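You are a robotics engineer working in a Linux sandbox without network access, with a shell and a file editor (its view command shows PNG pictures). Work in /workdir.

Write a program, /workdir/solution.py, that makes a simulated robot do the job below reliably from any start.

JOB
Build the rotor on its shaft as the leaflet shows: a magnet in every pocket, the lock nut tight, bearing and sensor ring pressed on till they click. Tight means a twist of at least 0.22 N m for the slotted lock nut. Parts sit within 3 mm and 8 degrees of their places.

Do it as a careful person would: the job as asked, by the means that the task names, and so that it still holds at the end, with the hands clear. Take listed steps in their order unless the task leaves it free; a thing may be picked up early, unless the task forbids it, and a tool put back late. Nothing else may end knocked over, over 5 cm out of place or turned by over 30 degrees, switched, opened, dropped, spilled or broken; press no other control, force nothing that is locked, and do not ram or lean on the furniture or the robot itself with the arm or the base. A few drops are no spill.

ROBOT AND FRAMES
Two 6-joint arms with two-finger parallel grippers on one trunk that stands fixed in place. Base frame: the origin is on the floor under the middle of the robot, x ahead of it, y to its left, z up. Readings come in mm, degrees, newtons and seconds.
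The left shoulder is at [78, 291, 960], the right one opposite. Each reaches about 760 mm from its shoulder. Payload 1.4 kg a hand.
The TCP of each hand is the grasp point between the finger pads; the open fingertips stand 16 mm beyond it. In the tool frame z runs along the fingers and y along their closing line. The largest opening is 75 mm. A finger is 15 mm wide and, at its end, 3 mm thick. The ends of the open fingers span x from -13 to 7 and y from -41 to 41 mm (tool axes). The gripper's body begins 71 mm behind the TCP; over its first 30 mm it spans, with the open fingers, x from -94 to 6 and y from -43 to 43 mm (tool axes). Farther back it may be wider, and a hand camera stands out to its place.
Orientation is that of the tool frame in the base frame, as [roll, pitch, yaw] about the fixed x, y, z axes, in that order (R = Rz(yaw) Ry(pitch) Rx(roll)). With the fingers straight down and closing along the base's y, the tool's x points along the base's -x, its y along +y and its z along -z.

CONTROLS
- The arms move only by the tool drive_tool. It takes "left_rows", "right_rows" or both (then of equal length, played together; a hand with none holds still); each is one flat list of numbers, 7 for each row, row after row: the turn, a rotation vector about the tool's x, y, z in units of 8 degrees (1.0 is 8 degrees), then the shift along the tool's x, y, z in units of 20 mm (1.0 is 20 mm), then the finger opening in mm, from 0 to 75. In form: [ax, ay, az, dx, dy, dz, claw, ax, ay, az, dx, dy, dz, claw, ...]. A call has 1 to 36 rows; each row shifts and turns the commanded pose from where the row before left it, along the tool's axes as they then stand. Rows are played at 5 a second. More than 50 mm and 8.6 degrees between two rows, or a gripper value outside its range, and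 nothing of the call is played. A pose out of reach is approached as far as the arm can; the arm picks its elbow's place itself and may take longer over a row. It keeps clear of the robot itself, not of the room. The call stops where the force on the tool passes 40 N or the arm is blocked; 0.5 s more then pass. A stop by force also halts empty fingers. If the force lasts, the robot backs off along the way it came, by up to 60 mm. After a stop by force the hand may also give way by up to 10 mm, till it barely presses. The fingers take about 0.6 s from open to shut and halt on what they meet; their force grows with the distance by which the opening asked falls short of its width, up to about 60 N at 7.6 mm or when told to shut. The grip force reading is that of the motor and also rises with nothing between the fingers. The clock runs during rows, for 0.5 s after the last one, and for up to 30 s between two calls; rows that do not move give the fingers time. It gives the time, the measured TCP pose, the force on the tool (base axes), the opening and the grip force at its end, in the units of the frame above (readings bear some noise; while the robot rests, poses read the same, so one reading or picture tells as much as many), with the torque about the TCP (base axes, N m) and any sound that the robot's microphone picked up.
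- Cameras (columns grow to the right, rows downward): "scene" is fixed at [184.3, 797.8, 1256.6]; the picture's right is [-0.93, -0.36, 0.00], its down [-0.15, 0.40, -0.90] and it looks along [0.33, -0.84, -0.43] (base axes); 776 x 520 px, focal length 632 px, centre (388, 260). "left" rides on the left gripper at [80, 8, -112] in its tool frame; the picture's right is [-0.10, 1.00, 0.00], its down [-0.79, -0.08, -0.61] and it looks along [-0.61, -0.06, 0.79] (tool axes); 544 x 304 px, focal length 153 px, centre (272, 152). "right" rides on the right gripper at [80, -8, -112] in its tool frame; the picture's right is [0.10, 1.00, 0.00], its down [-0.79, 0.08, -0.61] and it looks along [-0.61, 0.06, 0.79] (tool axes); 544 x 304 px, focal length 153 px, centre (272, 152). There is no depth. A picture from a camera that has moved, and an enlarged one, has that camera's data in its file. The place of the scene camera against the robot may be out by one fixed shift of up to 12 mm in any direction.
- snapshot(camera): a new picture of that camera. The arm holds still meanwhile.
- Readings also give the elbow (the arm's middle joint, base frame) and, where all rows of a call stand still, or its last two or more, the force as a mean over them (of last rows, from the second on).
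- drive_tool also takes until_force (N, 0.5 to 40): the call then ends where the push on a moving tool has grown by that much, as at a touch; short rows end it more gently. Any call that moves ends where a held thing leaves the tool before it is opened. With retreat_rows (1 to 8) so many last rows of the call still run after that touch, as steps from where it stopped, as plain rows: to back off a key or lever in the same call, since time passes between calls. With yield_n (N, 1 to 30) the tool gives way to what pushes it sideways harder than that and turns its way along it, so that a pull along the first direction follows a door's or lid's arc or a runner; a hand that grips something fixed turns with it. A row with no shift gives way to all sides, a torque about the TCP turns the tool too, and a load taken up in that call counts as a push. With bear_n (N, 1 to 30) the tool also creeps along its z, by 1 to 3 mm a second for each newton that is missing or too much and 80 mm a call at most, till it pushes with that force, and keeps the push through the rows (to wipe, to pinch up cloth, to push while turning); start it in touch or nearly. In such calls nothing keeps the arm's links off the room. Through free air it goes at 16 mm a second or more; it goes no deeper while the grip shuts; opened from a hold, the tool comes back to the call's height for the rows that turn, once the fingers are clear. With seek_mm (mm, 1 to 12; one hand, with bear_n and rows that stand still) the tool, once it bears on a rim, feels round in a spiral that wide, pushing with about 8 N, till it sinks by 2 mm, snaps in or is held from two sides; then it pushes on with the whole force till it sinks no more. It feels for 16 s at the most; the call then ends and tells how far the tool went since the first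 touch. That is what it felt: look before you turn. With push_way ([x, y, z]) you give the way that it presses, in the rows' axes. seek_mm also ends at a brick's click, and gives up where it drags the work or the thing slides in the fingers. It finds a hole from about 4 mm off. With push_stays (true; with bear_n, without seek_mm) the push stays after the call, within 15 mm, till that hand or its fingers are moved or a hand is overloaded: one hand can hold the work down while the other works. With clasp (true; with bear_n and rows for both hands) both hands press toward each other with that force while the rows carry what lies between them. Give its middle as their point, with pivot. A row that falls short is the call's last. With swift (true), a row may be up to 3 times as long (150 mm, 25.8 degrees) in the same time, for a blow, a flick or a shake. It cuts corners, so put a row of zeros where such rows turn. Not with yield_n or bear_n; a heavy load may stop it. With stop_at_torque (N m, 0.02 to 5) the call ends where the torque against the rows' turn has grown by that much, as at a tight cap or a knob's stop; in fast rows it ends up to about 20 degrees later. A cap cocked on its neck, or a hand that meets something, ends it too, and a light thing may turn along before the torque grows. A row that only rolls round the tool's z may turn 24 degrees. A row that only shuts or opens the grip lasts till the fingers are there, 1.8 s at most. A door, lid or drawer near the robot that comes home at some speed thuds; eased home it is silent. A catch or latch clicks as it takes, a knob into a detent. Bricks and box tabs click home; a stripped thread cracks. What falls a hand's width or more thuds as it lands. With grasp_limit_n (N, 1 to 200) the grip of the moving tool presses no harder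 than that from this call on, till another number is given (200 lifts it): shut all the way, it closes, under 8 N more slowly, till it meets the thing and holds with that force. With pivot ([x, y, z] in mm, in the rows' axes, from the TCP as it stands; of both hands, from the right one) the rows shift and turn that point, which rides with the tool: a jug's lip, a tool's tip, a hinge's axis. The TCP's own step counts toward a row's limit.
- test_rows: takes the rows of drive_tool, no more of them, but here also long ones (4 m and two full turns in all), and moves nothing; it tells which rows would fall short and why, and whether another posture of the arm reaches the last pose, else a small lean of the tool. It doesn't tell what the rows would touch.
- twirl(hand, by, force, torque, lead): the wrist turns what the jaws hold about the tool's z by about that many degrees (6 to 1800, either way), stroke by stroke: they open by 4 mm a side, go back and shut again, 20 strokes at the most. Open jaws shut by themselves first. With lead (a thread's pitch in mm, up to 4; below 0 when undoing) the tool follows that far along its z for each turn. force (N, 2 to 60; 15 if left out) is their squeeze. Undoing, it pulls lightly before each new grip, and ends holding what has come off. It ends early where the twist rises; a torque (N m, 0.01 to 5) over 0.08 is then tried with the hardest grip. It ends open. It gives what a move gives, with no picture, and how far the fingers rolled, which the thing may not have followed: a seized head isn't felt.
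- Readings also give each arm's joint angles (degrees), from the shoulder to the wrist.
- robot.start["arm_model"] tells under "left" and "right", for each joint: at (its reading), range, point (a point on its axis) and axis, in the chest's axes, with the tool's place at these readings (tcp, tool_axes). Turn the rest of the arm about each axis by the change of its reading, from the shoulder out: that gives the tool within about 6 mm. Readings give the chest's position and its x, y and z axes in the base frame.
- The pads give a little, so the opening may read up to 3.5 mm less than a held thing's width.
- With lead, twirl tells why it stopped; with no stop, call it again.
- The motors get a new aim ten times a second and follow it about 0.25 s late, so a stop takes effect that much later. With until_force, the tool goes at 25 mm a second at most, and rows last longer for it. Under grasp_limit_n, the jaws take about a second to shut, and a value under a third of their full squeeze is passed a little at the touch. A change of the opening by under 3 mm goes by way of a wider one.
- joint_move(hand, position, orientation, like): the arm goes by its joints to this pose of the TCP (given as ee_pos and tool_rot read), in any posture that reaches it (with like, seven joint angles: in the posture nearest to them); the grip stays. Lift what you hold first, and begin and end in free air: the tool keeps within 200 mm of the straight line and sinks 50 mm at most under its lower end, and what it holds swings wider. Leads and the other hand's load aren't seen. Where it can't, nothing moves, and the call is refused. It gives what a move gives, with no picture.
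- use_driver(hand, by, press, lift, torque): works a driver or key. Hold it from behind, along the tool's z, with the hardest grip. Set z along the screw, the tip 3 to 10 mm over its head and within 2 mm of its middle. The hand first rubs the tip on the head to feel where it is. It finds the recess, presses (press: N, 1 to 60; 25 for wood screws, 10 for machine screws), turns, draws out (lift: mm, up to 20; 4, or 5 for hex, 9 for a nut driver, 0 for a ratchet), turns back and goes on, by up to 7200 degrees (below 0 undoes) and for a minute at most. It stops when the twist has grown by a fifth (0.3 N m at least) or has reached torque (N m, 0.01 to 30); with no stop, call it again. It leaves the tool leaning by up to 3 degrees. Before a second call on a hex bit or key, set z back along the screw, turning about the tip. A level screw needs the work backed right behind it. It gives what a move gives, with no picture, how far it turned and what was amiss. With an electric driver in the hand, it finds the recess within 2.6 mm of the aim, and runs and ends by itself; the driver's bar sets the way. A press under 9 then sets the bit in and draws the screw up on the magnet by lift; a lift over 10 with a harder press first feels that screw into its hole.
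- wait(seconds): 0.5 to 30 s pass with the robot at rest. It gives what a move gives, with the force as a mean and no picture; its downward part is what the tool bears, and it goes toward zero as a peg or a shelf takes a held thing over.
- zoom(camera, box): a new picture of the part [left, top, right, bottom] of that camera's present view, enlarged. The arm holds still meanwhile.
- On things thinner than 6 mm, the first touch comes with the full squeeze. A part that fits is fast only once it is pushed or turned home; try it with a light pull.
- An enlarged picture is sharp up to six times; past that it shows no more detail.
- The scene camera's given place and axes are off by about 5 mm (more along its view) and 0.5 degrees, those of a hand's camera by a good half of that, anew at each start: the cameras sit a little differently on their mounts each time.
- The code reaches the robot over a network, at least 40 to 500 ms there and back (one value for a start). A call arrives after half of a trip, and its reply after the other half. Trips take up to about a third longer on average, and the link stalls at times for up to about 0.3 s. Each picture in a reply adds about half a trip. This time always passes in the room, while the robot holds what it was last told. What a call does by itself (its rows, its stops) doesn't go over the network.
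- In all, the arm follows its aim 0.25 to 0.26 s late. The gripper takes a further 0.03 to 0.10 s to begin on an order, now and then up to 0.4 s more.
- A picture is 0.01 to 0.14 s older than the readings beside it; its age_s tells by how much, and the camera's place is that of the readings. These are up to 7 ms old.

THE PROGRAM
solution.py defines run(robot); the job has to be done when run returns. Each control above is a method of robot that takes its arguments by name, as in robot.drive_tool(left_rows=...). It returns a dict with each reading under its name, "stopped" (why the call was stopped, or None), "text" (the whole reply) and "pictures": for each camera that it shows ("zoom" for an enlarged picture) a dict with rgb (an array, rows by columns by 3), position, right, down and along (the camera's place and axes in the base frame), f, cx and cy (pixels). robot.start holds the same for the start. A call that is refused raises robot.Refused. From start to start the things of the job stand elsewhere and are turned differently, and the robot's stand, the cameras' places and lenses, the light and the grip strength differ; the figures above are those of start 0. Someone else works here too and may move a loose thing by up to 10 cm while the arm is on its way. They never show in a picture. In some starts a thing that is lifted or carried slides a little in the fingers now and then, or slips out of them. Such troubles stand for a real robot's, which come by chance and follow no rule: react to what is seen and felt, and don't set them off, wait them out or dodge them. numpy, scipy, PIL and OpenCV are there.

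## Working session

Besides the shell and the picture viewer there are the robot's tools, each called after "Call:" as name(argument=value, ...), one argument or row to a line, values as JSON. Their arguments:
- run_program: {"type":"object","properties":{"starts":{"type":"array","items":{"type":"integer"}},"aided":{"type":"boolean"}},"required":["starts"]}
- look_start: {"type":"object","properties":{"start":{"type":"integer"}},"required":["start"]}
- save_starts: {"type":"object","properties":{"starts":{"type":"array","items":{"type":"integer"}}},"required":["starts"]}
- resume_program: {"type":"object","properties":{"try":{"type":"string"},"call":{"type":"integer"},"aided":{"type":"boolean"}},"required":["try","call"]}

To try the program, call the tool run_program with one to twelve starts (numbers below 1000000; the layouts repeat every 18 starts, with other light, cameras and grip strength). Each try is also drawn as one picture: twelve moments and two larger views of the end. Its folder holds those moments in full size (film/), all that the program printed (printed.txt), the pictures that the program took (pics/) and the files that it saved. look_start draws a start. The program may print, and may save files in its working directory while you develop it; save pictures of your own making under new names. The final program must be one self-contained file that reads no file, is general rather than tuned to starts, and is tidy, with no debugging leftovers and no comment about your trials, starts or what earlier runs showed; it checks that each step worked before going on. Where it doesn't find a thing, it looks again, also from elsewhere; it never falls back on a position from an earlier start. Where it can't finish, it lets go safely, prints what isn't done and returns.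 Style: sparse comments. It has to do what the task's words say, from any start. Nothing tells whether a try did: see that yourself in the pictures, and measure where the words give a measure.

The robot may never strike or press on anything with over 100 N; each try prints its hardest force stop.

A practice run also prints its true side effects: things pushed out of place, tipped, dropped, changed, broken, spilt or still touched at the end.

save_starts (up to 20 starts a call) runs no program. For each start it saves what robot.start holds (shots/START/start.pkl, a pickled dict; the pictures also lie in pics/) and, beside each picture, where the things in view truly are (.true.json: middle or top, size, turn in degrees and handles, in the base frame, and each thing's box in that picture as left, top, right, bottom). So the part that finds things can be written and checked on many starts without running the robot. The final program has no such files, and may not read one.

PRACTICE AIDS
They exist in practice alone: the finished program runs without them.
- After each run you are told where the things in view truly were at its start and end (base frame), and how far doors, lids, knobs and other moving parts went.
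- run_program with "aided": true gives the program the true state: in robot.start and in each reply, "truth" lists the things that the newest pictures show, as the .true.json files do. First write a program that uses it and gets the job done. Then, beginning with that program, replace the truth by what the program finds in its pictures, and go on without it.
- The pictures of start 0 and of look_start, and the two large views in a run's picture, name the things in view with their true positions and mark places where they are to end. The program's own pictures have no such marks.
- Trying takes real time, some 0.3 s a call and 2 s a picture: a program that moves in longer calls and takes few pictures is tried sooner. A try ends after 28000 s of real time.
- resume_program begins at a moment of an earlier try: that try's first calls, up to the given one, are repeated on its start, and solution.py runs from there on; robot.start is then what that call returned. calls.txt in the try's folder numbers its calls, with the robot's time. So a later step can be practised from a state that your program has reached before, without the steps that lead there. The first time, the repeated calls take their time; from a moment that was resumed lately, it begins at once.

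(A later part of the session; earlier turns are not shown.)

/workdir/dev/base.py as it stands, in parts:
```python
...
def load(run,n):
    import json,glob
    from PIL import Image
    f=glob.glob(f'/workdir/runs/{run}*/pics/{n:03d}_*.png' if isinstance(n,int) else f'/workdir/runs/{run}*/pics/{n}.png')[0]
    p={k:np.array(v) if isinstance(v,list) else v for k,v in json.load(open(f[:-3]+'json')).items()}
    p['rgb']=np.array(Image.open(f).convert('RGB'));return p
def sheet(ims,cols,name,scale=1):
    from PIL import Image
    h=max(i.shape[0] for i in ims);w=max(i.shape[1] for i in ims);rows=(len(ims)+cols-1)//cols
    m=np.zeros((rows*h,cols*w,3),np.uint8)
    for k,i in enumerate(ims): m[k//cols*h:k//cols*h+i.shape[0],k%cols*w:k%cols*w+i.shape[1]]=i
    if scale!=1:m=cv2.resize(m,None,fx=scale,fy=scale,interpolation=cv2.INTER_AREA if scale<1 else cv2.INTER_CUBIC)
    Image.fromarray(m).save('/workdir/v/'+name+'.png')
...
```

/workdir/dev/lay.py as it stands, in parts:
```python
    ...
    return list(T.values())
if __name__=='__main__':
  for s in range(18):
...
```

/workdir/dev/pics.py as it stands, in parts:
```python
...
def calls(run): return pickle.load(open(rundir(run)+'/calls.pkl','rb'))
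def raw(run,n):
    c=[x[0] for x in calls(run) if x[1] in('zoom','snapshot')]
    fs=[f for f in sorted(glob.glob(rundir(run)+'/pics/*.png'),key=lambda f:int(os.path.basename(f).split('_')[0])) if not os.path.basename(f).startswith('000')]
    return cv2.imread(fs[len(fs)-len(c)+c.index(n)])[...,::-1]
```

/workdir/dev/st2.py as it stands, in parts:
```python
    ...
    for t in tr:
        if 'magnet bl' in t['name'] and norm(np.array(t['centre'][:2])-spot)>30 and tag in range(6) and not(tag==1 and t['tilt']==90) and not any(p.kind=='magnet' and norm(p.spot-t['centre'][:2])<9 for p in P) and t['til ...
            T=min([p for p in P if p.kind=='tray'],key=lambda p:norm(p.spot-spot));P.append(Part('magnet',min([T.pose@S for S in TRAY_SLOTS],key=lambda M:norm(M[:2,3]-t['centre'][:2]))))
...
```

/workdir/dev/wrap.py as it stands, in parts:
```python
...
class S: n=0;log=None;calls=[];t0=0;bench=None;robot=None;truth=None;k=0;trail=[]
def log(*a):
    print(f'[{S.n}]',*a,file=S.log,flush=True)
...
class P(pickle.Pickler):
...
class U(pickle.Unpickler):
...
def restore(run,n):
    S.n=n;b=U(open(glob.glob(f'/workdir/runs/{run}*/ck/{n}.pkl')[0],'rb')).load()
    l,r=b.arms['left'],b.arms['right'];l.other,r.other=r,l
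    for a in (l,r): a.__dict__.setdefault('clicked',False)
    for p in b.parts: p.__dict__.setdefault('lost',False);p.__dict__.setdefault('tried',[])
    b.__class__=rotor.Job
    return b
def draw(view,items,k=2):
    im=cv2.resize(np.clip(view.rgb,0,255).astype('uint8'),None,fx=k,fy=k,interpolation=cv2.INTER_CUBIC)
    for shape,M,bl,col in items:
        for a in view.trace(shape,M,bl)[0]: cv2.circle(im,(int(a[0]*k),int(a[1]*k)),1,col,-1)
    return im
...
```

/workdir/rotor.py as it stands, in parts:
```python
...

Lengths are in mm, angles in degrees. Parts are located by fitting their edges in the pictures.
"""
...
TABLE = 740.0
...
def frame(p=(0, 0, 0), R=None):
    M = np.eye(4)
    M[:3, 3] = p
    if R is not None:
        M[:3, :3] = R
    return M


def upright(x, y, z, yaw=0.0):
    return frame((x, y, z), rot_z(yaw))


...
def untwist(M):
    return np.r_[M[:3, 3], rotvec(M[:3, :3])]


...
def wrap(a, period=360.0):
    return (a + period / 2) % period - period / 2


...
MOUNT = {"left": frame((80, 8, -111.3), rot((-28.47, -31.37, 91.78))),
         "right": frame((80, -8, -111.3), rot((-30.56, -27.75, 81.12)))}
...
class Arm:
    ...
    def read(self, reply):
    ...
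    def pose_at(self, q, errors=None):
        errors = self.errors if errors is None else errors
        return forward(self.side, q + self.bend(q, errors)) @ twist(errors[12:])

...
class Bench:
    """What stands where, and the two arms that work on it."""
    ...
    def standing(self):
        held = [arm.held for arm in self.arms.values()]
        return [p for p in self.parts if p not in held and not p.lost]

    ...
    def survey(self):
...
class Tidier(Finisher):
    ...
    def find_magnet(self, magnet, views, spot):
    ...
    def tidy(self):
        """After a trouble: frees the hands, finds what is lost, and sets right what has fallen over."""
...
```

```bash
cd /workdir
cat dev/pics.py; ls runs/041_start24/pics | head -5; cp rotor.py dev/rotor_041.py; cat > dev/rep.py <<'EOF'
"""replays recorded tidy() calls to extract the inputs of find_magnet"""
from wrap import *
import rotor as R,pics,re
from rotor import *
class End(Exception): pass
class Replay:
    Refused=End
    def __init__(s,run): s.run=run;s.calls={c[0]:c for c in pickle.load(open(f'/workdir/runs/{run}/calls.pkl','rb'))};s.start=None
    def __getattr__(s,name):
        if name.startswith('_'): raise AttributeError(name)
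        def call(**k):
            S.n+=1;n,nm,kk,e,t=s.calls[S.n]
            if nm!=name: raise End(f'{n} {nm} {name}')
            e=dict(e)
            if 'pictures' in e: e['pictures']={c:dict(p,rgb=pics.raw(s.run,n)) for c,p in e['pictures'].items()}
            return e
        return call
class P2(P):
    def persistent_id(s,o): return 'robot' if isinstance(o,Replay) else P.persistent_id(s,o)
if __name__=='__main__':
  os.makedirs('/workdir/v/fm',exist_ok=True)
  for run in sys.argv[1:]:
    S.robot=Replay(run);L=open(f'/workdir/runs/{run}/log.txt').read()
    found={int(m[1]):float(m[2]) for m in re.finditer(r'\[(\d+)\] FOUND ([\d.]+)',L)}
    fm=Tidier.find_magnet
    def hook2(b,magnet,views,spot):
        truth=[t for k in range(S.n-7,S.n+1) for t in S.robot.calls[k][3].get('truth',[]) if 'magnet b' in t['name']]
        for v in views: v.rgb=v.rgb.astype('uint8');v._responses=None
        P2(open(f'/workdir/v/fm/{run}_{S.n}.pkl','wb')).dump((b,magnet,views,spot,truth))
        for v in views: v.rgb=v.rgb.astype('float32')
        return fm(b,magnet,views,spot) if found.get(S.n,0)>=.53 else False
    Tidier.find_magnet=hook2
    for n in [int(m[1]) for m in re.finditer(r'\[(\d+)\] TROUBLE',L)]:
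        b=restore(run,n)
        try: b.tidy()
        except (End,Trouble,KeyError) as e: print(run,n,repr(e))
    Tidier.find_magnet=fm
EOF
cd dev; (python3 rep.py 041_start22 041_start34 > /tmp/a1.txt 2>&1 & python3 rep.py 041_start23 041_start24 > /tmp/a2.txt 2>&1; wait); tail -20 /tmp/a1.txt /tmp/a2.txt | cut -c1-150; ls ../v/fm | wc -l
```

```text
import glob,pickle,os,cv2,numpy as np
def rundir(run): return glob.glob(f'/workdir/runs/{run}*')[0]
def calls(run): return pickle.load(open(rundir(run)+'/calls.pkl','rb'))
def raw(run,n):
    c=[x[0] for x in calls(run) if x[1] in('zoom','snapshot')]
    fs=[f for f in sorted(glob.glob(rundir(run)+'/pics/*.png'),key=lambda f:int(os.path.basename(f).split('_')[0])) if not os.path.basename(f).startswith('000')]
    return cv2.imread(fs[len(fs)-len(c)+c.index(n)])[...,::-1]
000_left.json
000_left.png
000_right.json
000_right.png
000_scene.json
55tail: option used in invalid context -- 2
```

```bash
cd /workdir; cat /tmp/a1.txt /tmp/a2.txt | cut -c1-150 | head -20; cat > dev/fm.py <<'EOF'
from wrap import *
import rotor as R
from rotor import *
def load(f):
    b,m,views,spot,truth=U(open(f,'rb')).load()
    for v in views: v.rgb=v.rgb.astype('float32')
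    T={tuple(t['centre']):t for t in truth}
    known=[p for p in b.parts if p.kind=='magnet' and not p.lost]
    stray=[t for c,t in T.items() if min([norm(p.middle-c) for p in known]+[99])>9]
    return b,m,views,spot,stray
def files(): return sorted(glob.glob('/workdir/v/fm/*.pkl'),key=lambda f:(f.split('/')[-1].rsplit('_',1)[0],int(f[:-4].rsplit('_',1)[1])))
if __name__=='__main__':
    for f in files():
        b,m,views,spot,stray=load(f)
        print(f.split('/')[-1][:-4],len(views),spot.round(),[(t['centre'],t['tilt']) for t in stray if norm(np.array(t['centre'][:2])-spot)<150])
EOF
cd dev; python3 fm.py | sed 's/\.0//g; s/041_start//'
```

```text
041_start22 209 Trouble('a magnet is not where it was')
041_start22 290 Trouble('a magnet is not where it was')
041_start22 296 Trouble('the fingers missed a magnet')
041_start22 311 Trouble('a magnet has fallen where no hand can take it')
041_start22 464 Trouble('a magnet has fallen where no hand can take it')
041_start22 466 Trouble('a magnet has fallen where no hand can take it')
041_start22 468 Trouble('a magnet has fallen where no hand can take it')
041_start22 470 Trouble('a magnet has fallen where no hand can take it')
041_start24 165 Trouble('the fingers missed a magnet')
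041_start24 202 Trouble('a magnet has fallen where no hand can take it')
041_start24 230 Trouble('a magnet has fallen where no hand can take it')
041_start24 232 Trouble('a magnet has fallen where no hand can take it')
041_start24 234 Trouble('a magnet has fallen where no hand can take it')
041_start24 236 Trouble('a magnet has fallen where no hand can take it')
041_start24 238 Trouble('a magnet has fallen where no hand can take it')
041_start24 240 Trouble('a magnet has fallen where no hand can take it')
041_start24 242 Trouble('a magnet has fallen where no hand can take it')
22_191 3 [563. 204.] [([570, 171, 752], 0), ([547, 249, 756], 0), ([558, 316, 756], 0), ([586, 276, 756], 0), ([575, 210, 756], 0)]
22_234 3 [558.  89.] [([570, 171, 752], 0), ([554, 58, 837], 0), ([552, 50, 813], 0), ([575, 210, 756], 0)]
22_241 3 [558.  89.] [([570, 171, 752], 0), ([554, 58, 837], 0), ([575, 210, 756], 0), ([552, 50, 813], 0)]
22_259 3 [621. 456.] []
22_265 3 [616. 426.] [([558, 316, 756], 0)]
22_271 3 [605. 370.] [([558, 316, 756], 0), ([586, 277, 756], 0)]
22_281 1 [729. 227.] []
22_288 3 [ 433. -162.] [([371, -67, 756], 0), ([364, -114, 756], 0), ([357, -162, 756], 0), ([419, -74, 756], 0), ([412, -122, 756], 0), ([404, -169, 756], 0)]
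22_319 3 [ 454. -104.] [([376, -67, 756], 0), ([370, -114, 756], 0), ([365, -162, 756], 0), ([424, -73, 756], 0), ([417, -120, 756], 11), ([412, -168, 756], 0), ([364, -162, 756], 0)]
22_338 3 [622. 457.] []
22_344 3 [614. 418.] [([558, 316, 756], 0), ([586, 277, 756], 0)]
22_350 3 [609. 390.] [([558, 316, 756], 0), ([586, 277, 756], 0)]
22_356 3 [604. 366.] [([558, 316, 756], 0), ([586, 277, 756], 0)]
22_365 1 [729. 227.] []
22_372 3 [ 553. -582.] []
22_378 3 [ 447. -572.] []
22_398 3 [383. 395.] []
22_405 3 [ 410. -130.] [([376, -67, 756], 0), ([370, -114, 756], 0), ([364, -162, 756], 0), ([424, -73, 756], 0), ([417, -120, 756], 11), ([412, -168, 756], 0)]
22_411 3 [412. -60.] [([376, -67, 756], 0), ([370, -114, 756], 0), ([364, -162, 756], 0), ([424, -73, 756], 0), ([417, -120, 756], 11), ([412, -168, 756], 0)]
22_418 3 [533.  36.] [([570, 171, 752], 0), ([554, 58, 837], 0), ([552, 50, 813], 0)]
22_424 3 [488.  81.] [([570, 171, 752], 0), ([554, 58, 837], 0)]
22_430 3 [578.  81.] [([570, 171, 752], 0), ([554, 58, 837], 0), ([552, 50, 813], 0)]
22_436 3 [533. 126.] [([570, 171, 752], 0), ([554, 58, 837], 0), ([552, 50, 813], 0)]
22_442 3 [578. 272.] [([570, 171, 752], 0), ([558, 316, 756], 0), ([586, 277, 756], 0)]
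22_448 3 [533. 326.] [([575, 210, 756], 0), ([558, 316, 756], 0), ([586, 277, 756], 0)]
22_460 1 [668.   1.] [([554, 58, 837], 0)]
22_464 2 [723. 236.] []
23_223 3 [429. 166.] [([454, 186, 756], 0), ([370, 167, 742], 90), ([399, 107, 756], 0), ([493, 158, 756], 0), ([466, 119, 756], 0), ([439, 79, 756], 0)]
23_276 3 [ 463. -280.] [([364, -317, 752], 180), ([436, -282, 760], 90), ([452, -341, 756], 0), ([463, -388, 756], 0), ([487, -283, 756], 0), ([498, -330, 756], 0), ([510, -376, 756], 0)]
23_308 3 [ 505. -690.] []
23_314 3 [ 335. -128.] []
23_320 3 [ 353. -567.] []
23_326 3 [ 346. -401.] [([364, -317, 752], 180), ([436, -282, 760], 90), ([452, -341, 756], 0), ([463, -388, 756], 0)]
23_341 3 [ 429. -478.] [([452, -341, 756], 0), ([463, -388, 756], 0), ([510, -376, 756], 0)]
23_347 3 [ 429. -479.] [([452, -341, 756], 0), ([463, -388, 756], 0), ([510, -376, 756], 0)]
23_353 3 [ 488. -286.] [([364, -317, 752], 180), ([436, -282, 760], 90), ([452, -341, 756], 0), ([463, -388, 756], 0), ([487, -283, 756], 0), ([498, -330, 756], 0), ([510, -376, 756], 0)]
23_384 3 [ 533. -362.] [([451, -342, 756], 0), ([463, -388, 756], 0), ([487, -284, 756], 0), ([498, -330, 756], 0), ([509, -377, 756], 0)]
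23_518 3 [457. 206.] [([465, 198, 760], 90), ([399, 106, 756], 0), ([494, 157, 756], 0), ([439, 79, 756], 0)]
23_603 3 [583. -98.] [([590, -119, 813], 180), ([558, -100, 813], 0)]
23_606 1 [583. -98.] [([590, -119, 813], 180), ([558, -100, 813], 0)]
23_625 3 [ 557. -234.] [([590, -119, 813], 180), ([544, -255, 742], 90), ([487, -284, 756], 0), ([558, -100, 813], 0)]
24_152 3 [ 499. -201.] [([501, -205, 756], 0)]
24_173 3 [ 539. -120.] [([655, -105, 742], 90)]
24_193 3 [ 662. -111.] [([655, -105, 742], 90)]
24_206 1 [ 704. -120.] [([655, -105, 742], 90)]
24_226 3 [ 662. -111.] [([655, -105, 742], 90)]
34_138 3 [577. 133.] [([519, 271, 756], 0), ([542, 229, 756], 0), ([584, 127, 752], 0), ([584, 253, 756], 0), ([607, 211, 756], 0)]
34_156 3 [580. 132.] [([542, 229, 756], 0), ([603, 139, 742], 90), ([584, 253, 756], 0), ([607, 211, 756], 0)]
34_238 3 [ 481. -121.] [([480, -128, 756], 0)]
34_255 3 [ 480. -122.] [([480, -128, 756], 0)]
34_295 3 [ 471. -217.] [([383, -305, 742], 90), ([469, -224, 756], 0)]
34_312 3 [ 469. -217.] [([383, -305, 742], 90), ([468, -220, 758], 29)]
34_398 3 [ 432. -116.] [([433, -121, 757], 57)]
34_438 3 [ 430. -165.] [([383, -305, 742], 90), ([386, -167, 742], 90)]
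34_588 3 [574. 258.] [([602, 239, 754], 90)]
```

```bash
cd /workdir/dev; cat > fm2.py <<'EOF'
from fm import *
import base
R.note=lambda *a: print(*a)
ims=[]
for name in sys.argv[1:]:
    b,m,views,spot,stray=load(f'/workdir/v/fm/041_start{name}.pkl' if len(name)<8 else f'/workdir/v/fm/{name}.pkl')
    m.pose=frame();t0=time.time();print(name,end=' ');ok=b.find_magnet(m,views,spot)
    for v in (views+views[-1:]*2)[:3]:
        items=[(p.shape,p.pose,(),(0,0,255)) for p in b.standing() if norm(p.spot-spot)<190]+([(m.shape,m.pose,(),(255,0,0))] if ok else [])
        im=draw(v,items,1);cv2.putText(im,name,(4,16),0,.55,(255,255,0),2);ims.append(cv2.resize(im,(500,280),interpolation=cv2.INTER_AREA))
base.sheet(ims,3,'a')
EOF
python3 fm2.py 22_191 22_288 23_276 24_193 23_625
```

```text
22_191 FOUND 0.7625389465081918 (array([567.07, 204.6 , 749.69]), array([-0.01, -0.  ,  1.  ]))
22_288 FOUND 0.5419947269085611 (array([437.54, -99.07, 750.2 ]), array([-0.68,  0.54,  0.5 ]))
23_276 FOUND 0.4652822714075946 (array([ 456.68, -268.44,  759.71]), array([-0.01,  1.  ,  0.01]))
24_193 FOUND 0.5440314278198092 (array([ 715.12, -113.81,  752.08]), array([-0.83,  0.37, -0.42]))
23_625 FOUND 0.8896245130108739 (array([ 562.74, -236.21,  740.51]), array([-1.  , -0.  , -0.01]))
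```

View /workdir/v/a.png

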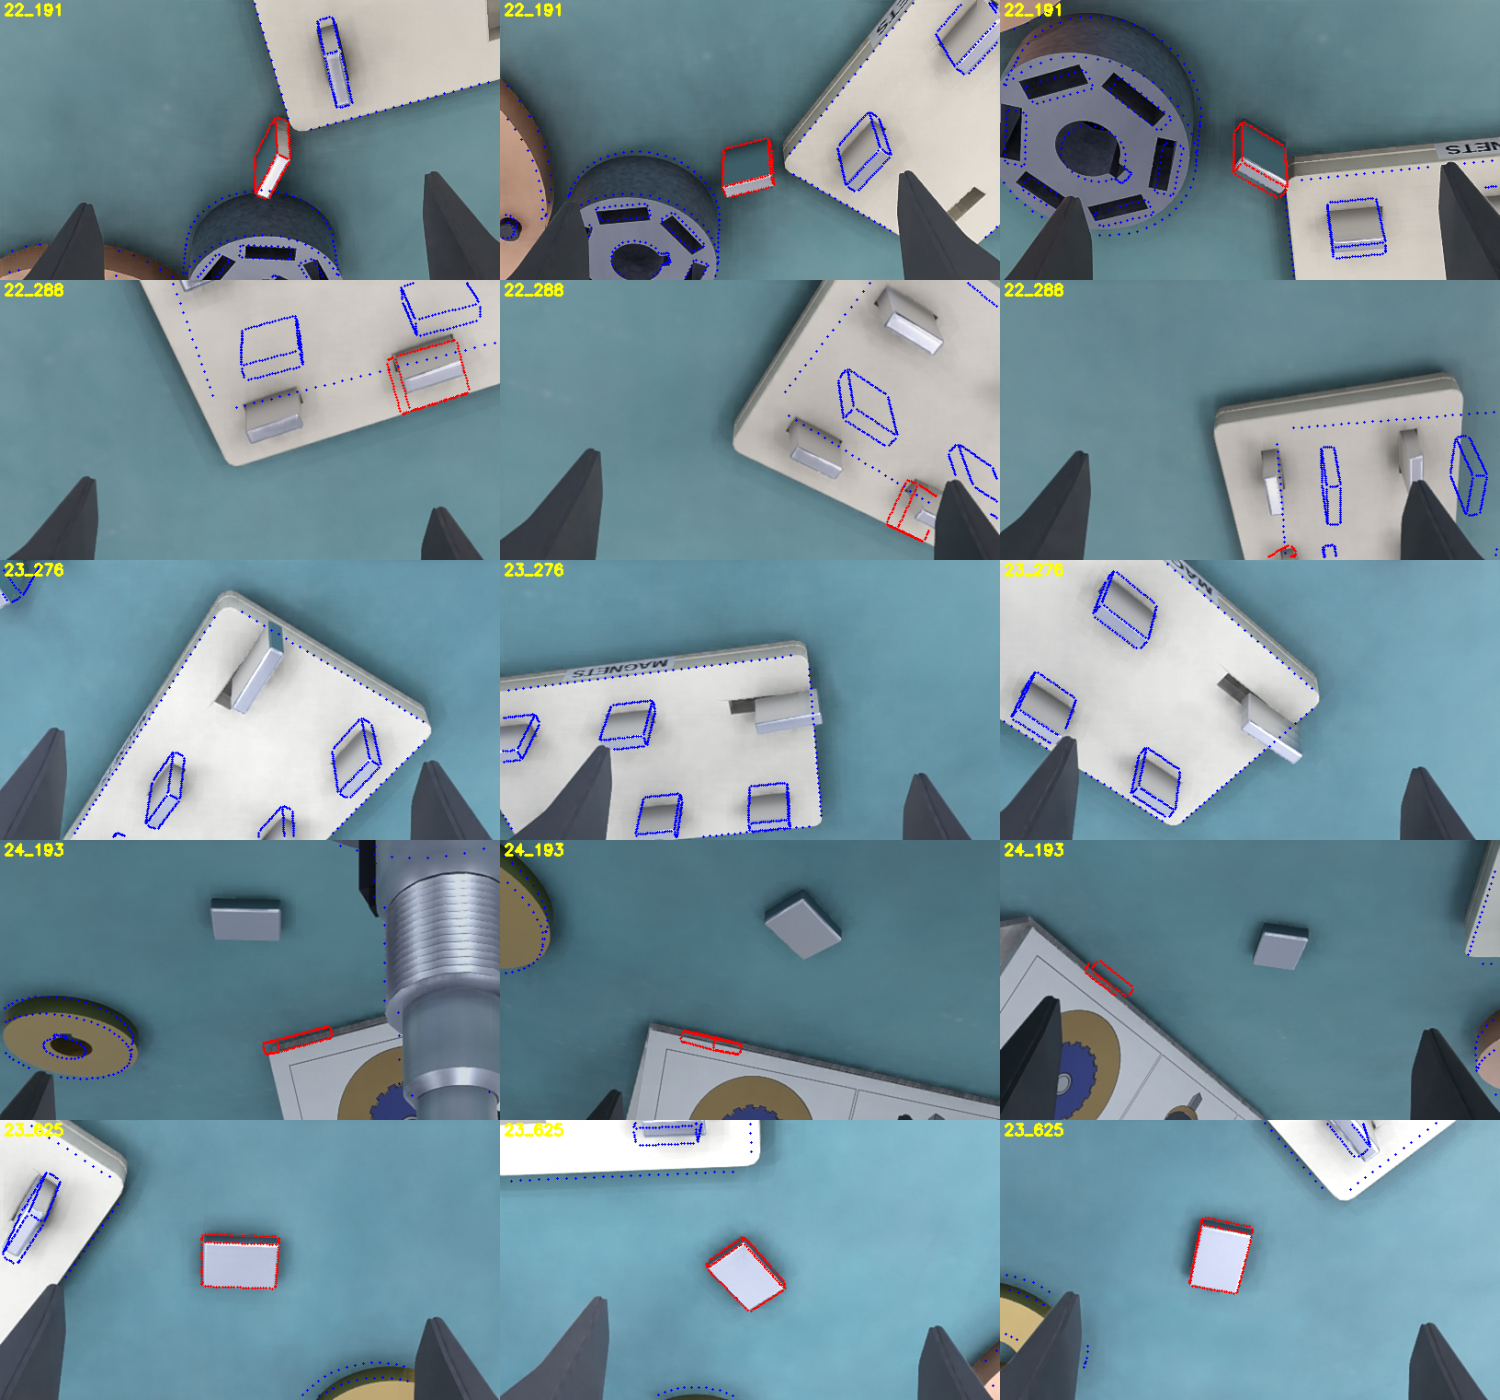

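```bash
cd /workdir/dev; cat > t9.py <<'EOF'
from wrap import *
from rotor import *
import re
for run in sys.argv[1:]:
    d=glob.glob(f'/workdir/runs/{run}*')[0];L=open(d+'/log.txt').read()
    n=min(int(f[:-4]) for f in os.listdir(d+'/ck'));b=restore(run,n)
    C=pickle.load(open(d+'/calls.pkl','rb'));T={}
    for c in C:
        for t in c[3].get('truth',[]):
            if c[0]<n or not('disc' in t['name'] or 'stack' in t['name']): T[t['name'].split()[-1],tuple(t['centre'])]=t
    o=[]
    for p in b.parts:
        k={'fixture':'shaft','tray':'holder'}.get(p.kind,p.kind)
        c=[np.array(c[:2]) for kk,c in T if kk==k and (c[2]<760 or k=='shaft')]
        if c:
            c=min(c,key=lambda c:norm(c-p.spot));o.append('%s(%d,%d)%+d%+d'%(k[:2],*c,*(p.spot-c).round()))
    print(run,' '.join(o));print('    L',b.arms['left'].errors[:6].round(1),'R',b.arms['right'].errors[:6].round(1),'scene shift',(b.lens['scene'].camera[:3,3]-json.load(open(d+'/pics/000_scene.json')).get('position',0)).round())
EOF
python3 t9.py 040_start18 040_start19 040_start20 040_start21 041_start22 041_start23 041_start24 041_start34; grep "fit fixture" ../runs/041_start22/log.txt | head -34 | cut -c1-90
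```

```text
040_start18 st(427,-228)+15+9 ri(344,-302)+18-3 st(512,292)-9+5 di(301,-160)-3+2 be(584,163)-8+7 di(587,90)-7+6 nu(733,-74)-6+10
    L [ 0.4 -1.7  0.1  0.7  1.5  8.5] R [ 0.5 -0.6 -0.5 -0.2 -0.2  0.3] scene shift [0. 0. 0.]
040_start19 st(491,-112)-7+1 st(505,190)-5+1 di(328,-216)-8+2 di(519,290)-4+1
    L [-0.6 -0.4 -0.8  1.4  1.2 -3.6] R [-0.1 -0.  -1.5  1.7  0.9  1.6] scene shift [-3.  4.  6.]
040_start20 st(392,134)-5+5 st(545,281)-4+3 di(580,-76)-5+4 di(505,477)-3+3 nu(748,-154)-4+3
    L [ 0.1 -0.8 -0.7  1.1  1.3  1.9] R [ 1.3 -0.5 -1.5 -0.5 -1.6  2. ] scene shift [-12.   9.   5.]
040_start21 st(411,492)-7+11 di(360,43)-9+6 di(495,206)-8+7 st(469,-241)-2+6
    L [ 1.3 -0.9 -0.   2.2 -0.6  1.3] R [ 1.6  0.2 -1.6  0.4 -1.2  3.4] scene shift [ 0. -9.  3.]
041_start22 sh(530,50)+3+31 ho(566,263)-176-350 st(439,84)+3+33 di(524,-189)+3+32 di(412,336)+4+38 be(708,430)+10+51 ri(667,-112)+5+38 nu(551,-324)+3+34 ho(566,263)-11+33 st(585,122)-2+36
    L [ 4.3  0.5 -1.5  3.7 -0.1  2.1] R [ 4.3  0.3 -2.2 -5.3 -2.1  3.1] scene shift [ 6. 30. -4.]
041_start23 st(686,-100)+30+30 st(378,-175)+13+22 di(638,-260)+12+20 di(591,152)+14+21 nu(679,-408)+12+21
    L [ 2.4  1.  -0.1  0.9 -0.3 -1.3] R [ 2.3  0.1 -2.2 -3.1 -1.2 -2.9] scene shift [-2. 16.  9.]
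041_start24 st(551,-302)-6+2 st(612,-23)-5+1 di(694,-216)-7+1 di(415,123)-3+3
    L [ 0.7 -0.7 -0.5  1.3 -1.   1.2] R [-0.2 -0.8 -0.7  0.8  1.3 -0.2] scene shift [-4.  3.  5.]
041_start34 st(366,23)-4+5 st(672,-422)-3+5 di(358,327)-4+5 di(613,19)-4+5
    L [ 1.1 -0.6 -0.7  1.7 -1.2 -1.3] R [ 0.5 -1.  -0.4 -0.5  0.  -1.1] scene shift [14.  4. 11.]
[6]   fit fixture 0.82 344 [ 4.89 26.12  4.6   0.22 -0.1  -0.29]
[11]   fit fixture 0.91 293 [  2.66 -18.12   5.92  -1.28  -2.31  -2.07]
[11]   fit fixture 0.91 293 [ 0.02 -0.01 -0.02 -0.01 -0.   -0.  ]
[13]   fit fixture 0.85 371 [ 1.7  -1.99  0.77 -0.63 -1.46  0.23]
[13]   fit fixture 0.85 371 [-0. -0. -0. -0. -0.  0.]
[15]   fit fixture 0.82 346 [-1.29 -4.18  0.87 -0.88 -0.37  0.23]
[15]   fit fixture 0.81 346 [-0.05 -0.05  0.07 -0.14 -0.02 -0.05]
[17]   fit fixture 0.86 352 [ 1.6   1.16  1.09 -0.3  -0.27  0.47]
[17]   fit fixture 0.86 352 [ 0. -0. -0. -0. -0.  0.]
[19]   fit fixture 0.87 341 [ 0.79 -1.12 -0.85 -0.65  0.35  0.2 ]
[19]   fit fixture 0.87 341 [ 0. -0. -0. -0. -0. -0.]
[21]   fit fixture 0.85 346 [ 1.1  -1.53  1.46 -0.61 -0.15 -0.08]
[21]   fit fixture 0.85 346 [ 0. -0.  0. -0. -0. -0.]
[23]   fit fixture 0.91 275 [ 0.1  -1.71  1.52 -0.15 -0.15 -0.02]
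[23]   fit fixture 0.91 275 [ 0.  0. -0.  0.  0.  0.]
[29]   fit fixture 0.77 340 [-15.02 -44.79 -31.3   -2.63   6.94  -3.1 ]
[29]   fit fixture 0.78 340 [-0.01 -0.02  0.01 -0.02  0.01 -0.04]
[31]   fit fixture 0.84 337 [  1.36 -14.69  16.62   0.72   4.58  -2.36]
[31]   fit fixture 0.85 338 [-0.    0.01 -0.    0.01  0.01  0.01]
[33]   fit fixture 0.76 258 [-1.15 11.36 -4.27  0.92  3.    0.88]
[33]   fit fixture 0.76 258 [-0.01 -0.    0.01 -0.01  0.01  0.  ]
[35]   fit fixture 0.83 362 [-4.17  3.67  0.27  0.47  0.18  0.59]
[35]   fit fixture 0.83 362 [-0.01  0.    0.01  0.    0.    0.  ]
[37]   fit fixture 0.85 372 [-0.64 -0.21 -0.99 -0.11  0.23  0.02]
[37]   fit fixture 0.85 372 [-0. -0. -0. -0.  0.  0.]
[39]   fit fixture 0.80 249 [-0.37  1.38 -0.98  0.3   0.24  0.18]
[39]   fit fixture 0.80 249 [ 0.  0. -0.  0.  0.  0.]
[41]   fit fixture 0.80 368 [29.27 -8.21  4.08  0.05  0.3  -4.07]
[82]   fit fixture 0.80 187 [-0.19  0.59  0.13 -0.03  0.09 -0.57]
[84]   fit fixture 0.84 232 [-0.47 -1.03 -0.56 -0.24 -0.12 -0.2 ]
[86]   fit fixture 0.83 238 [-0.34 -0.81 -0.62 -0.12 -0.19 -0.57]
[88]   fit fixture 0.88 235 [-0.86 -0.93 -0.5  -0.1  -0.21 -0.25]
[92]   fit fixture 0.85 194 [-2.83  0.17  0.42 -0.24  0.05 -0.41]
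[129]   fit fixture 0.83 117 [ 1.4   1.51  0.23 -0.15 -0.31 -1.13]
```

```bash
cd /workdir/dev; cat > rep2.py <<'EOF'
from rep import *
def start_of(run):
    st=pickle.load(open('/workdir/shots/0/start.pkl','rb'));d=f'/workdir/runs/{run}/pics/'
    for c in st['pictures']:
        j=json.load(open(d+f'000_{c}.json'));st['pictures'][c]=dict(st['pictures'][c],rgb=cv2.imread(d+f'000_{c}.png')[...,::-1])
        for k in st['pictures'][c]:
            if k in j: st['pictures'][c][k]=j[k]
    return st
if __name__=='__main__':
  for run in sys.argv[1:]:
    S.robot=Replay(run);S.n=0;st=start_of(run)
    for c in S.robot.calls.values():
        if c[1]=='snapshot' and c[2]['camera']=='scene': st['pictures']['scene'].update(c[3]['pictures']['scene']);break
    ck=restore(run,min(int(f[:-4]) for f in os.listdir(f'/workdir/runs/{run}/ck')));S.n=0
    for s in('left','right'): st['pictures'][s].update(f=ck.lens[s].f)
    S.robot.start=st;b=Job(S.robot);adj=Bench.adjust;out={}
    def a2(b,sightings,rough): out['s']=[(a.side,q,seen) for a,q,seen in sightings];out['rough']=rough;adj(b,sightings,rough)
    Bench.adjust=a2;cal=Bench.calibrate
    def c2(b): cal(b);raise End('ok')
    Bench.calibrate=c2
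    try: b.survey()
    except End as e: print(run,e,len(out['s']),b.fixture.spot,ck.fixture.spot,out['rough'])
    Bench.adjust=adj;Bench.calibrate=cal;out['F']=b.fixture.pose;out['mount']={s:a.mount for s,a in b.arms.items()}
    pickle.dump(out,open(f'/workdir/v/cal_{run}.pkl','wb'))
EOF
(python3 rep2.py 040_start18 040_start19 040_start20 040_start21 > /tmp/a1.txt 2>&1 & python3 rep2.py 041_start22 041_start23 041_start24 041_start34 > /tmp/a2.txt 2>&1; wait); cat /tmp/a1.txt /tmp/a2.txt | tail -20
```

```text
040_start18 ok 13 [475.6  102.66] [475.6  102.66] [470.51  95.51]
040_start19 ok 14 [473.97   1.55] [473.97   1.55] [476.95  -2.31]
040_start20 ok 12 [525.31 104.01] [525.31 104.01] [537.57  95.31]
040_start21 ok 13 [471.54 105.73] [471.19 106.06] [470.6  114.49]
041_start22 ok 13 [533.15  81.3 ] [533.15  81.3 ] [526.89  50.12]
041_start23 ok 10 [593.29 -79.13] [593.29 -79.13] [594.85 -94.91]
041_start24 ok 14 [524.76   2.35] [524.76   2.35] [528.53  -0.46]
041_start34 ok 14 [526.89   5.26] [526.89   5.26] [512.48   1.46]
```

```bash
cd /workdir/dev; cat > t10.py <<'EOF'
from wrap import *
from rotor import *
TRUE={'040_start18':(480,100),'040_start19':(480,0),'040_start20':(530,100),'040_start21':(480,100),'041_start22':(530,50),'041_start23':(580,-100),'041_start24':(530,0),'041_start34':(530,0)}
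class A(Arm):
    def __init__(s,side): s.side=side
def pose(side,q,e): return A(side).pose_at(q,e)
def solve(D,spread,rs,loss='soft_l1',fix=None,w=np.array([0.6,0.6,0.5,0.15,0.15,0.2])):
    def res(x):
        E=dict(zip(('left','right'),x[3:].reshape(2,18)));o=[]
        for s,q,seen in D['s']:
            d=untwist(inv(upright(x[0],x[1],TABLE,x[2]))@pose(s,q,E[s])@seen);d[5]=wrap(d[5],90);o.append(d)
        return np.array(o)
    def mis(x):
        r=(res(x)/w).ravel();r=np.sign(r)*np.sqrt(2*(np.sqrt(1+r*r)-1))
        pr=(x[:3]-[*fix,0])/[.1,.1,.05] if fix else (x[:2]-D['rough'])/rs
        return np.r_[r,pr,x[3:]/np.tile(spread,2)]
    x=least_squares(mis,np.r_[fix or D['rough'],0,np.zeros(36)],max_nfev=25).x
    return x,res(x),(mis(x)**2).sum()
if __name__=='__main__':
  for run,t in TRUE.items():
    D=pickle.load(open(f'/workdir/v/cal_{run}.pkl','rb'));sp=np.repeat([2.5,0.15,0.7,0.25],[6,6,3,3])
    x,r,c=solve(D,sp,15,fix=t);print(run,'fixed cost %.0f'%c,'rms',r.std(0))
    for k in(0,1): e=x[3:].reshape(2,18)[k];print('     ',e[:6].round(1),e[7:11],e[12:].round(1),untwist(inv(MOUNT[('left','right')[k]])@D['mount'][('left','right')[k]]).round(1))
    x,r,c=solve(D,sp,15);print('   free cost %.0f'%c,x[:3]-[*t,0])
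EOF
python3 t10.py
```

```text
040_start18 fixed cost 85 rms [0.52 1.09 0.53 0.16 0.14 0.18]
      [ 0.3 -0.1 -1.4  1.   1.6  8. ] [ 0.05  0.01  0.06 -0.04] [-1.4  0.   0.2  0.1 -0.1 -0.1] [-2.5 -0.5 -1.3  0.5 -0.1 -0.1]
      [-0.  -0.1 -0.9 -0.1 -0.1  0.1] [ 0.02  0.01 -0.01 -0.03] [-0.5  0.4 -0.   0.1 -0.3 -0. ] [ 0.2 -1.3 -1.4  0.2 -0.  -0.1]
   free cost 70 [-4.53  2.88  0.73]
040_start19 fixed cost 86 rms [0.62 0.8  0.66 0.13 0.14 0.18]
      [-0.3  1.7 -2.9  1.8  1.2 -3.9] [-0.05  0.04  0.08 -0.07] [-1.1 -0.1 -0.1 -0.  -0.2  0. ] [ 0.6 -2.4  2.2  0.1  0.   0.1]
      [-0.5  1.4 -2.8  2.1  0.8  1.9] [-0.02  0.05  0.02 -0.08] [-1.3 -0.3  0.3  0.  -0.3  0. ] [-2.2 -2.6 -8.1  0.1  0.2 -0.1]
   free cost 62 [-6.3   1.3   0.03]
040_start20 fixed cost 83 rms [0.67 1.   0.63 0.12 0.17 0.17]
      [-0.1  1.3 -2.7  1.6  1.4  1.6] [-0.01  0.06  0.08 -0.08] [-1.7 -0.2  0.1  0.  -0.2  0. ] [-1.7 -2.6 -5.9  0.4 -0.2 -0.2]
      [ 0.7 -0.1 -1.9 -0.4 -1.6  1.9] [ 0.02  0.09 -0.02 -0.03] [-0.9  0.4 -0.   0.1 -0.2 -0.1] [ 2.6  1.5 -4.2  0.6 -0.2  0.1]
   free cost 64 [-5.03  4.    0.75]
040_start21 fixed cost 102 rms [0.74 1.14 0.81 0.17 0.14 0.19]
      [ 1.   2.3 -2.9  2.8 -0.4  0.6] [-0.07 -0.    0.07 -0.07] [-1.4  0.2  0.4  0.1 -0.3 -0. ] [-1.4 -1.4 -0.3  0.3 -0.2  0.2]
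      [ 0.5  1.  -2.4  0.6 -1.1  3.4] [-0.04  0.07  0.   -0.02] [-0.8  0.4 -0.3 -0.  -0.2 -0.1] [-1.8  1.6  0.5  0.3 -0.1  0.1]
   free cost 68 [-8.64  5.76  1.18]
041_start22 fixed cost 318 rms [1.92 2.53 1.19 0.36 0.51 0.23]
      [ 1.   4.3 -5.3  4.6  0.1  1.3] [-0.13  0.09  0.13 -0.07] [-1.4  0.1 -0.3  0.  -0.3 -0. ] [ 0.6  2.8 -2.6  0.1 -0.   0.1]
      [ 2.2 -6.1  4.4 -6.5 -1.9  1.4] [ 0.3  -0.24 -0.13  0.06] [ 1.3  0.9  0.1  0.5 -0.1 -0.1] [-0.1  0.5  1.2  0.4  0.1  0.1]
   free cost 106 [ 2.97 30.5   4.14]
041_start23 fixed cost 144 rms [1.59 1.46 0.36 0.13 0.42 0.2 ]
      [ 0.2  1.8 -1.5  1.3 -0.3 -1.3] [-0.1  -0.14 -0.06 -0.02] [-1.  -0.   0.2 -0.1 -0.3  0. ] [-0.6  1.  -4.   0.1  0.3 -0.1]
      [ 0.8 -6.6  4.5 -4.6 -0.9 -3.3] [ 0.37 -0.26 -0.17  0.04] [ 0.9 -0.1  0.6  0.2 -0.2  0. ] [-0.2 -2.8  1.1  0.1  0.1 -0.1]
   free cost 49 [13.14 20.77  2.06]
041_start24 fixed cost 92 rms [0.84 0.83 0.78 0.15 0.14 0.19]
      [ 0.8  1.4 -2.1  1.6 -0.9  1. ] [-0.07  0.03  0.03 -0.07] [-1.3  0.   0.1  0.  -0.2 -0. ] [ 1.7 -1.7  0.7  0.4  0.3 -0. ]
      [-0.7  0.3 -2.   1.1  1.3 -0. ] [ 0.02  0.07  0.08 -0.06] [-0.7  0.  -0.1  0.  -0.2 -0. ] [-0.1  2.   0.1  0.5  0.2  0.1]
   free cost 62 [-5.24  2.36  0.33]
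041_start34 fixed cost 86 rms [0.51 0.75 0.88 0.16 0.15 0.18]
      [ 0.8  1.4 -2.4  2.1 -1.1 -1.5] [-0.03  0.02  0.03 -0.08] [-1.3 -0.   0.2  0.1 -0.3  0. ] [-0.5 -4.2 -3.5 -0.1  0.   0. ]
      [-0.1 -1.1 -0.3 -0.5  0.  -1.1] [ 0.07 -0.01  0.   -0.05] [-0.4  0.2  0.1  0.1 -0.2 -0. ] [-0.6 -0.4  1.1  0.5 -0.2 -0.1]
   free cost 70 [-3.23  5.4   0.71]
```

```bash
cd /workdir/dev; cat > t11.py <<'EOF'
from t10 import *
def run1(name,sp,runs):
    print(name)
    for run in runs:
        t=TRUE[run];D=pickle.load(open(f'/workdir/v/cal_{run}.pkl','rb'))
        x,r,c=solve(D,sp,15,fix=t);x2,r2,c2=solve(D,sp,15);print(' ',run,'fixed %.0f free %.0f'%(c,c2),(x2[:3]-[*t,0]).round(1),'rms',r.std(0))
        for k in(0,1): e=x[3:].reshape(2,18)[k];print('     ',e[:6].round(1),e[7:11],e[12:].round(1))
R3=['041_start22','041_start23','040_start21']
if sys.argv[1]=='a': run1('wide tool',np.repeat([2.5,0.15,5,4],[6,6,3,3]),R3)
else: run1('wide joints+sag',np.repeat([8,0.6,.7,.25],[6,6,3,3]),R3)
EOF
(python3 t11.py a > /tmp/a1.txt 2>&1 & python3 t11.py b > /tmp/a2.txt 2>&1; wait); cat /tmp/a1.txt /tmp/a2.txt
```

```text
wide tool
  041_start22 fixed 269 free 97 [ 3.6 31.1  4.1] rms [1.87 2.98 1.32 0.34 0.43 0.2 ]
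      [ 1.1  4.  -4.   3.9  0.1  0.4] [-0.11  0.03  0.03 -0.04] [-3.7 -0.4 -3.3  0.1 -0.2 -0.9]
      [ 2.  -5.6  2.6 -5.2 -1.7 -0.1] [ 0.25 -0.18 -0.05  0.03] [ 4.1  3.7  6.5  1.  -0.1 -1.7]
  041_start23 fixed 124 free 40 [13.8 19.7  2. ] rms [1.65 1.9  0.86 0.15 0.34 0.2 ]
      [ 0.2  1.5 -1.3  1.2 -0.3 -0.4] [-0.08 -0.11 -0.05  0.01] [-1.6  0.5  0.8 -0.1 -0.3  0.9]
      [ 1.  -6.4  3.3 -4.  -1.  -1. ] [ 0.33 -0.13 -0.02  0.03] [ 3.1  0.3  4.   0.3 -0.3  2.5]
  040_start21 fixed 86 free 59 [-7.8  6.5  1.3] rms [0.74 0.92 0.87 0.16 0.13 0.19]
      [ 0.9  2.1 -2.6  2.6 -0.4  0.2] [-0.05 -0.01  0.07 -0.04] [-2.5  0.3  0.   0.1 -0.3 -0.6]
      [ 0.5  1.1 -2.   0.3 -1.1  1.1] [-0.04  0.04 -0.06 -0.  ] [-1.5 -0.8 -2.3 -0.  -0.3 -2.4]
wide joints+sag
  041_start22 fixed 265 free 89 [ 3.5 30.6  4.2] rms [1.75 2.8  0.89 0.45 0.4  0.22]
      [ 1.1  4.5 -6.2  4.8  0.1  1.3] [-0.14  0.22  0.16 -0.86] [-1.1  0.1 -0.1  0.  -0.2 -0. ]
      [ 2.3 -7.4  7.9 -7.4 -2.   1.3] [ 0.37 -0.69 -0.18  0.73] [ 1.5  0.7 -0.2  0.5 -0.1 -0.1]
  041_start23 fixed 110 free 39 [13.1 22.   2.1] rms [1.57 1.53 0.14 0.14 0.4  0.2 ]
      [ 0.2  2.1 -1.5  1.4 -0.3 -1.3] [-0.11 -0.2  -0.02 -0.23] [-0.8 -0.   0.1 -0.1 -0.4  0. ]
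      [ 0.9 -7.1  6.3 -4.9 -1.  -3.3] [ 0.39 -0.52 -0.1   0.46] [ 0.8 -0.2  0.3  0.2 -0.2  0. ]
  040_start21 fixed 92 free 62 [-8.7  6.8  1.3] rms [0.7  1.07 0.79 0.17 0.15 0.19]
      [ 1.   2.2 -2.8  2.8 -0.4  0.6] [-0.06 -0.05  0.16 -0.73] [-1.2  0.3  0.5  0.1 -0.2 -0. ]
      [ 0.5  0.9 -3.2  0.7 -1.1  3.4] [-0.03  0.25 -0.2  -0.23] [-0.8  0.4 -0.4 -0.  -0.2 -0. ]
```

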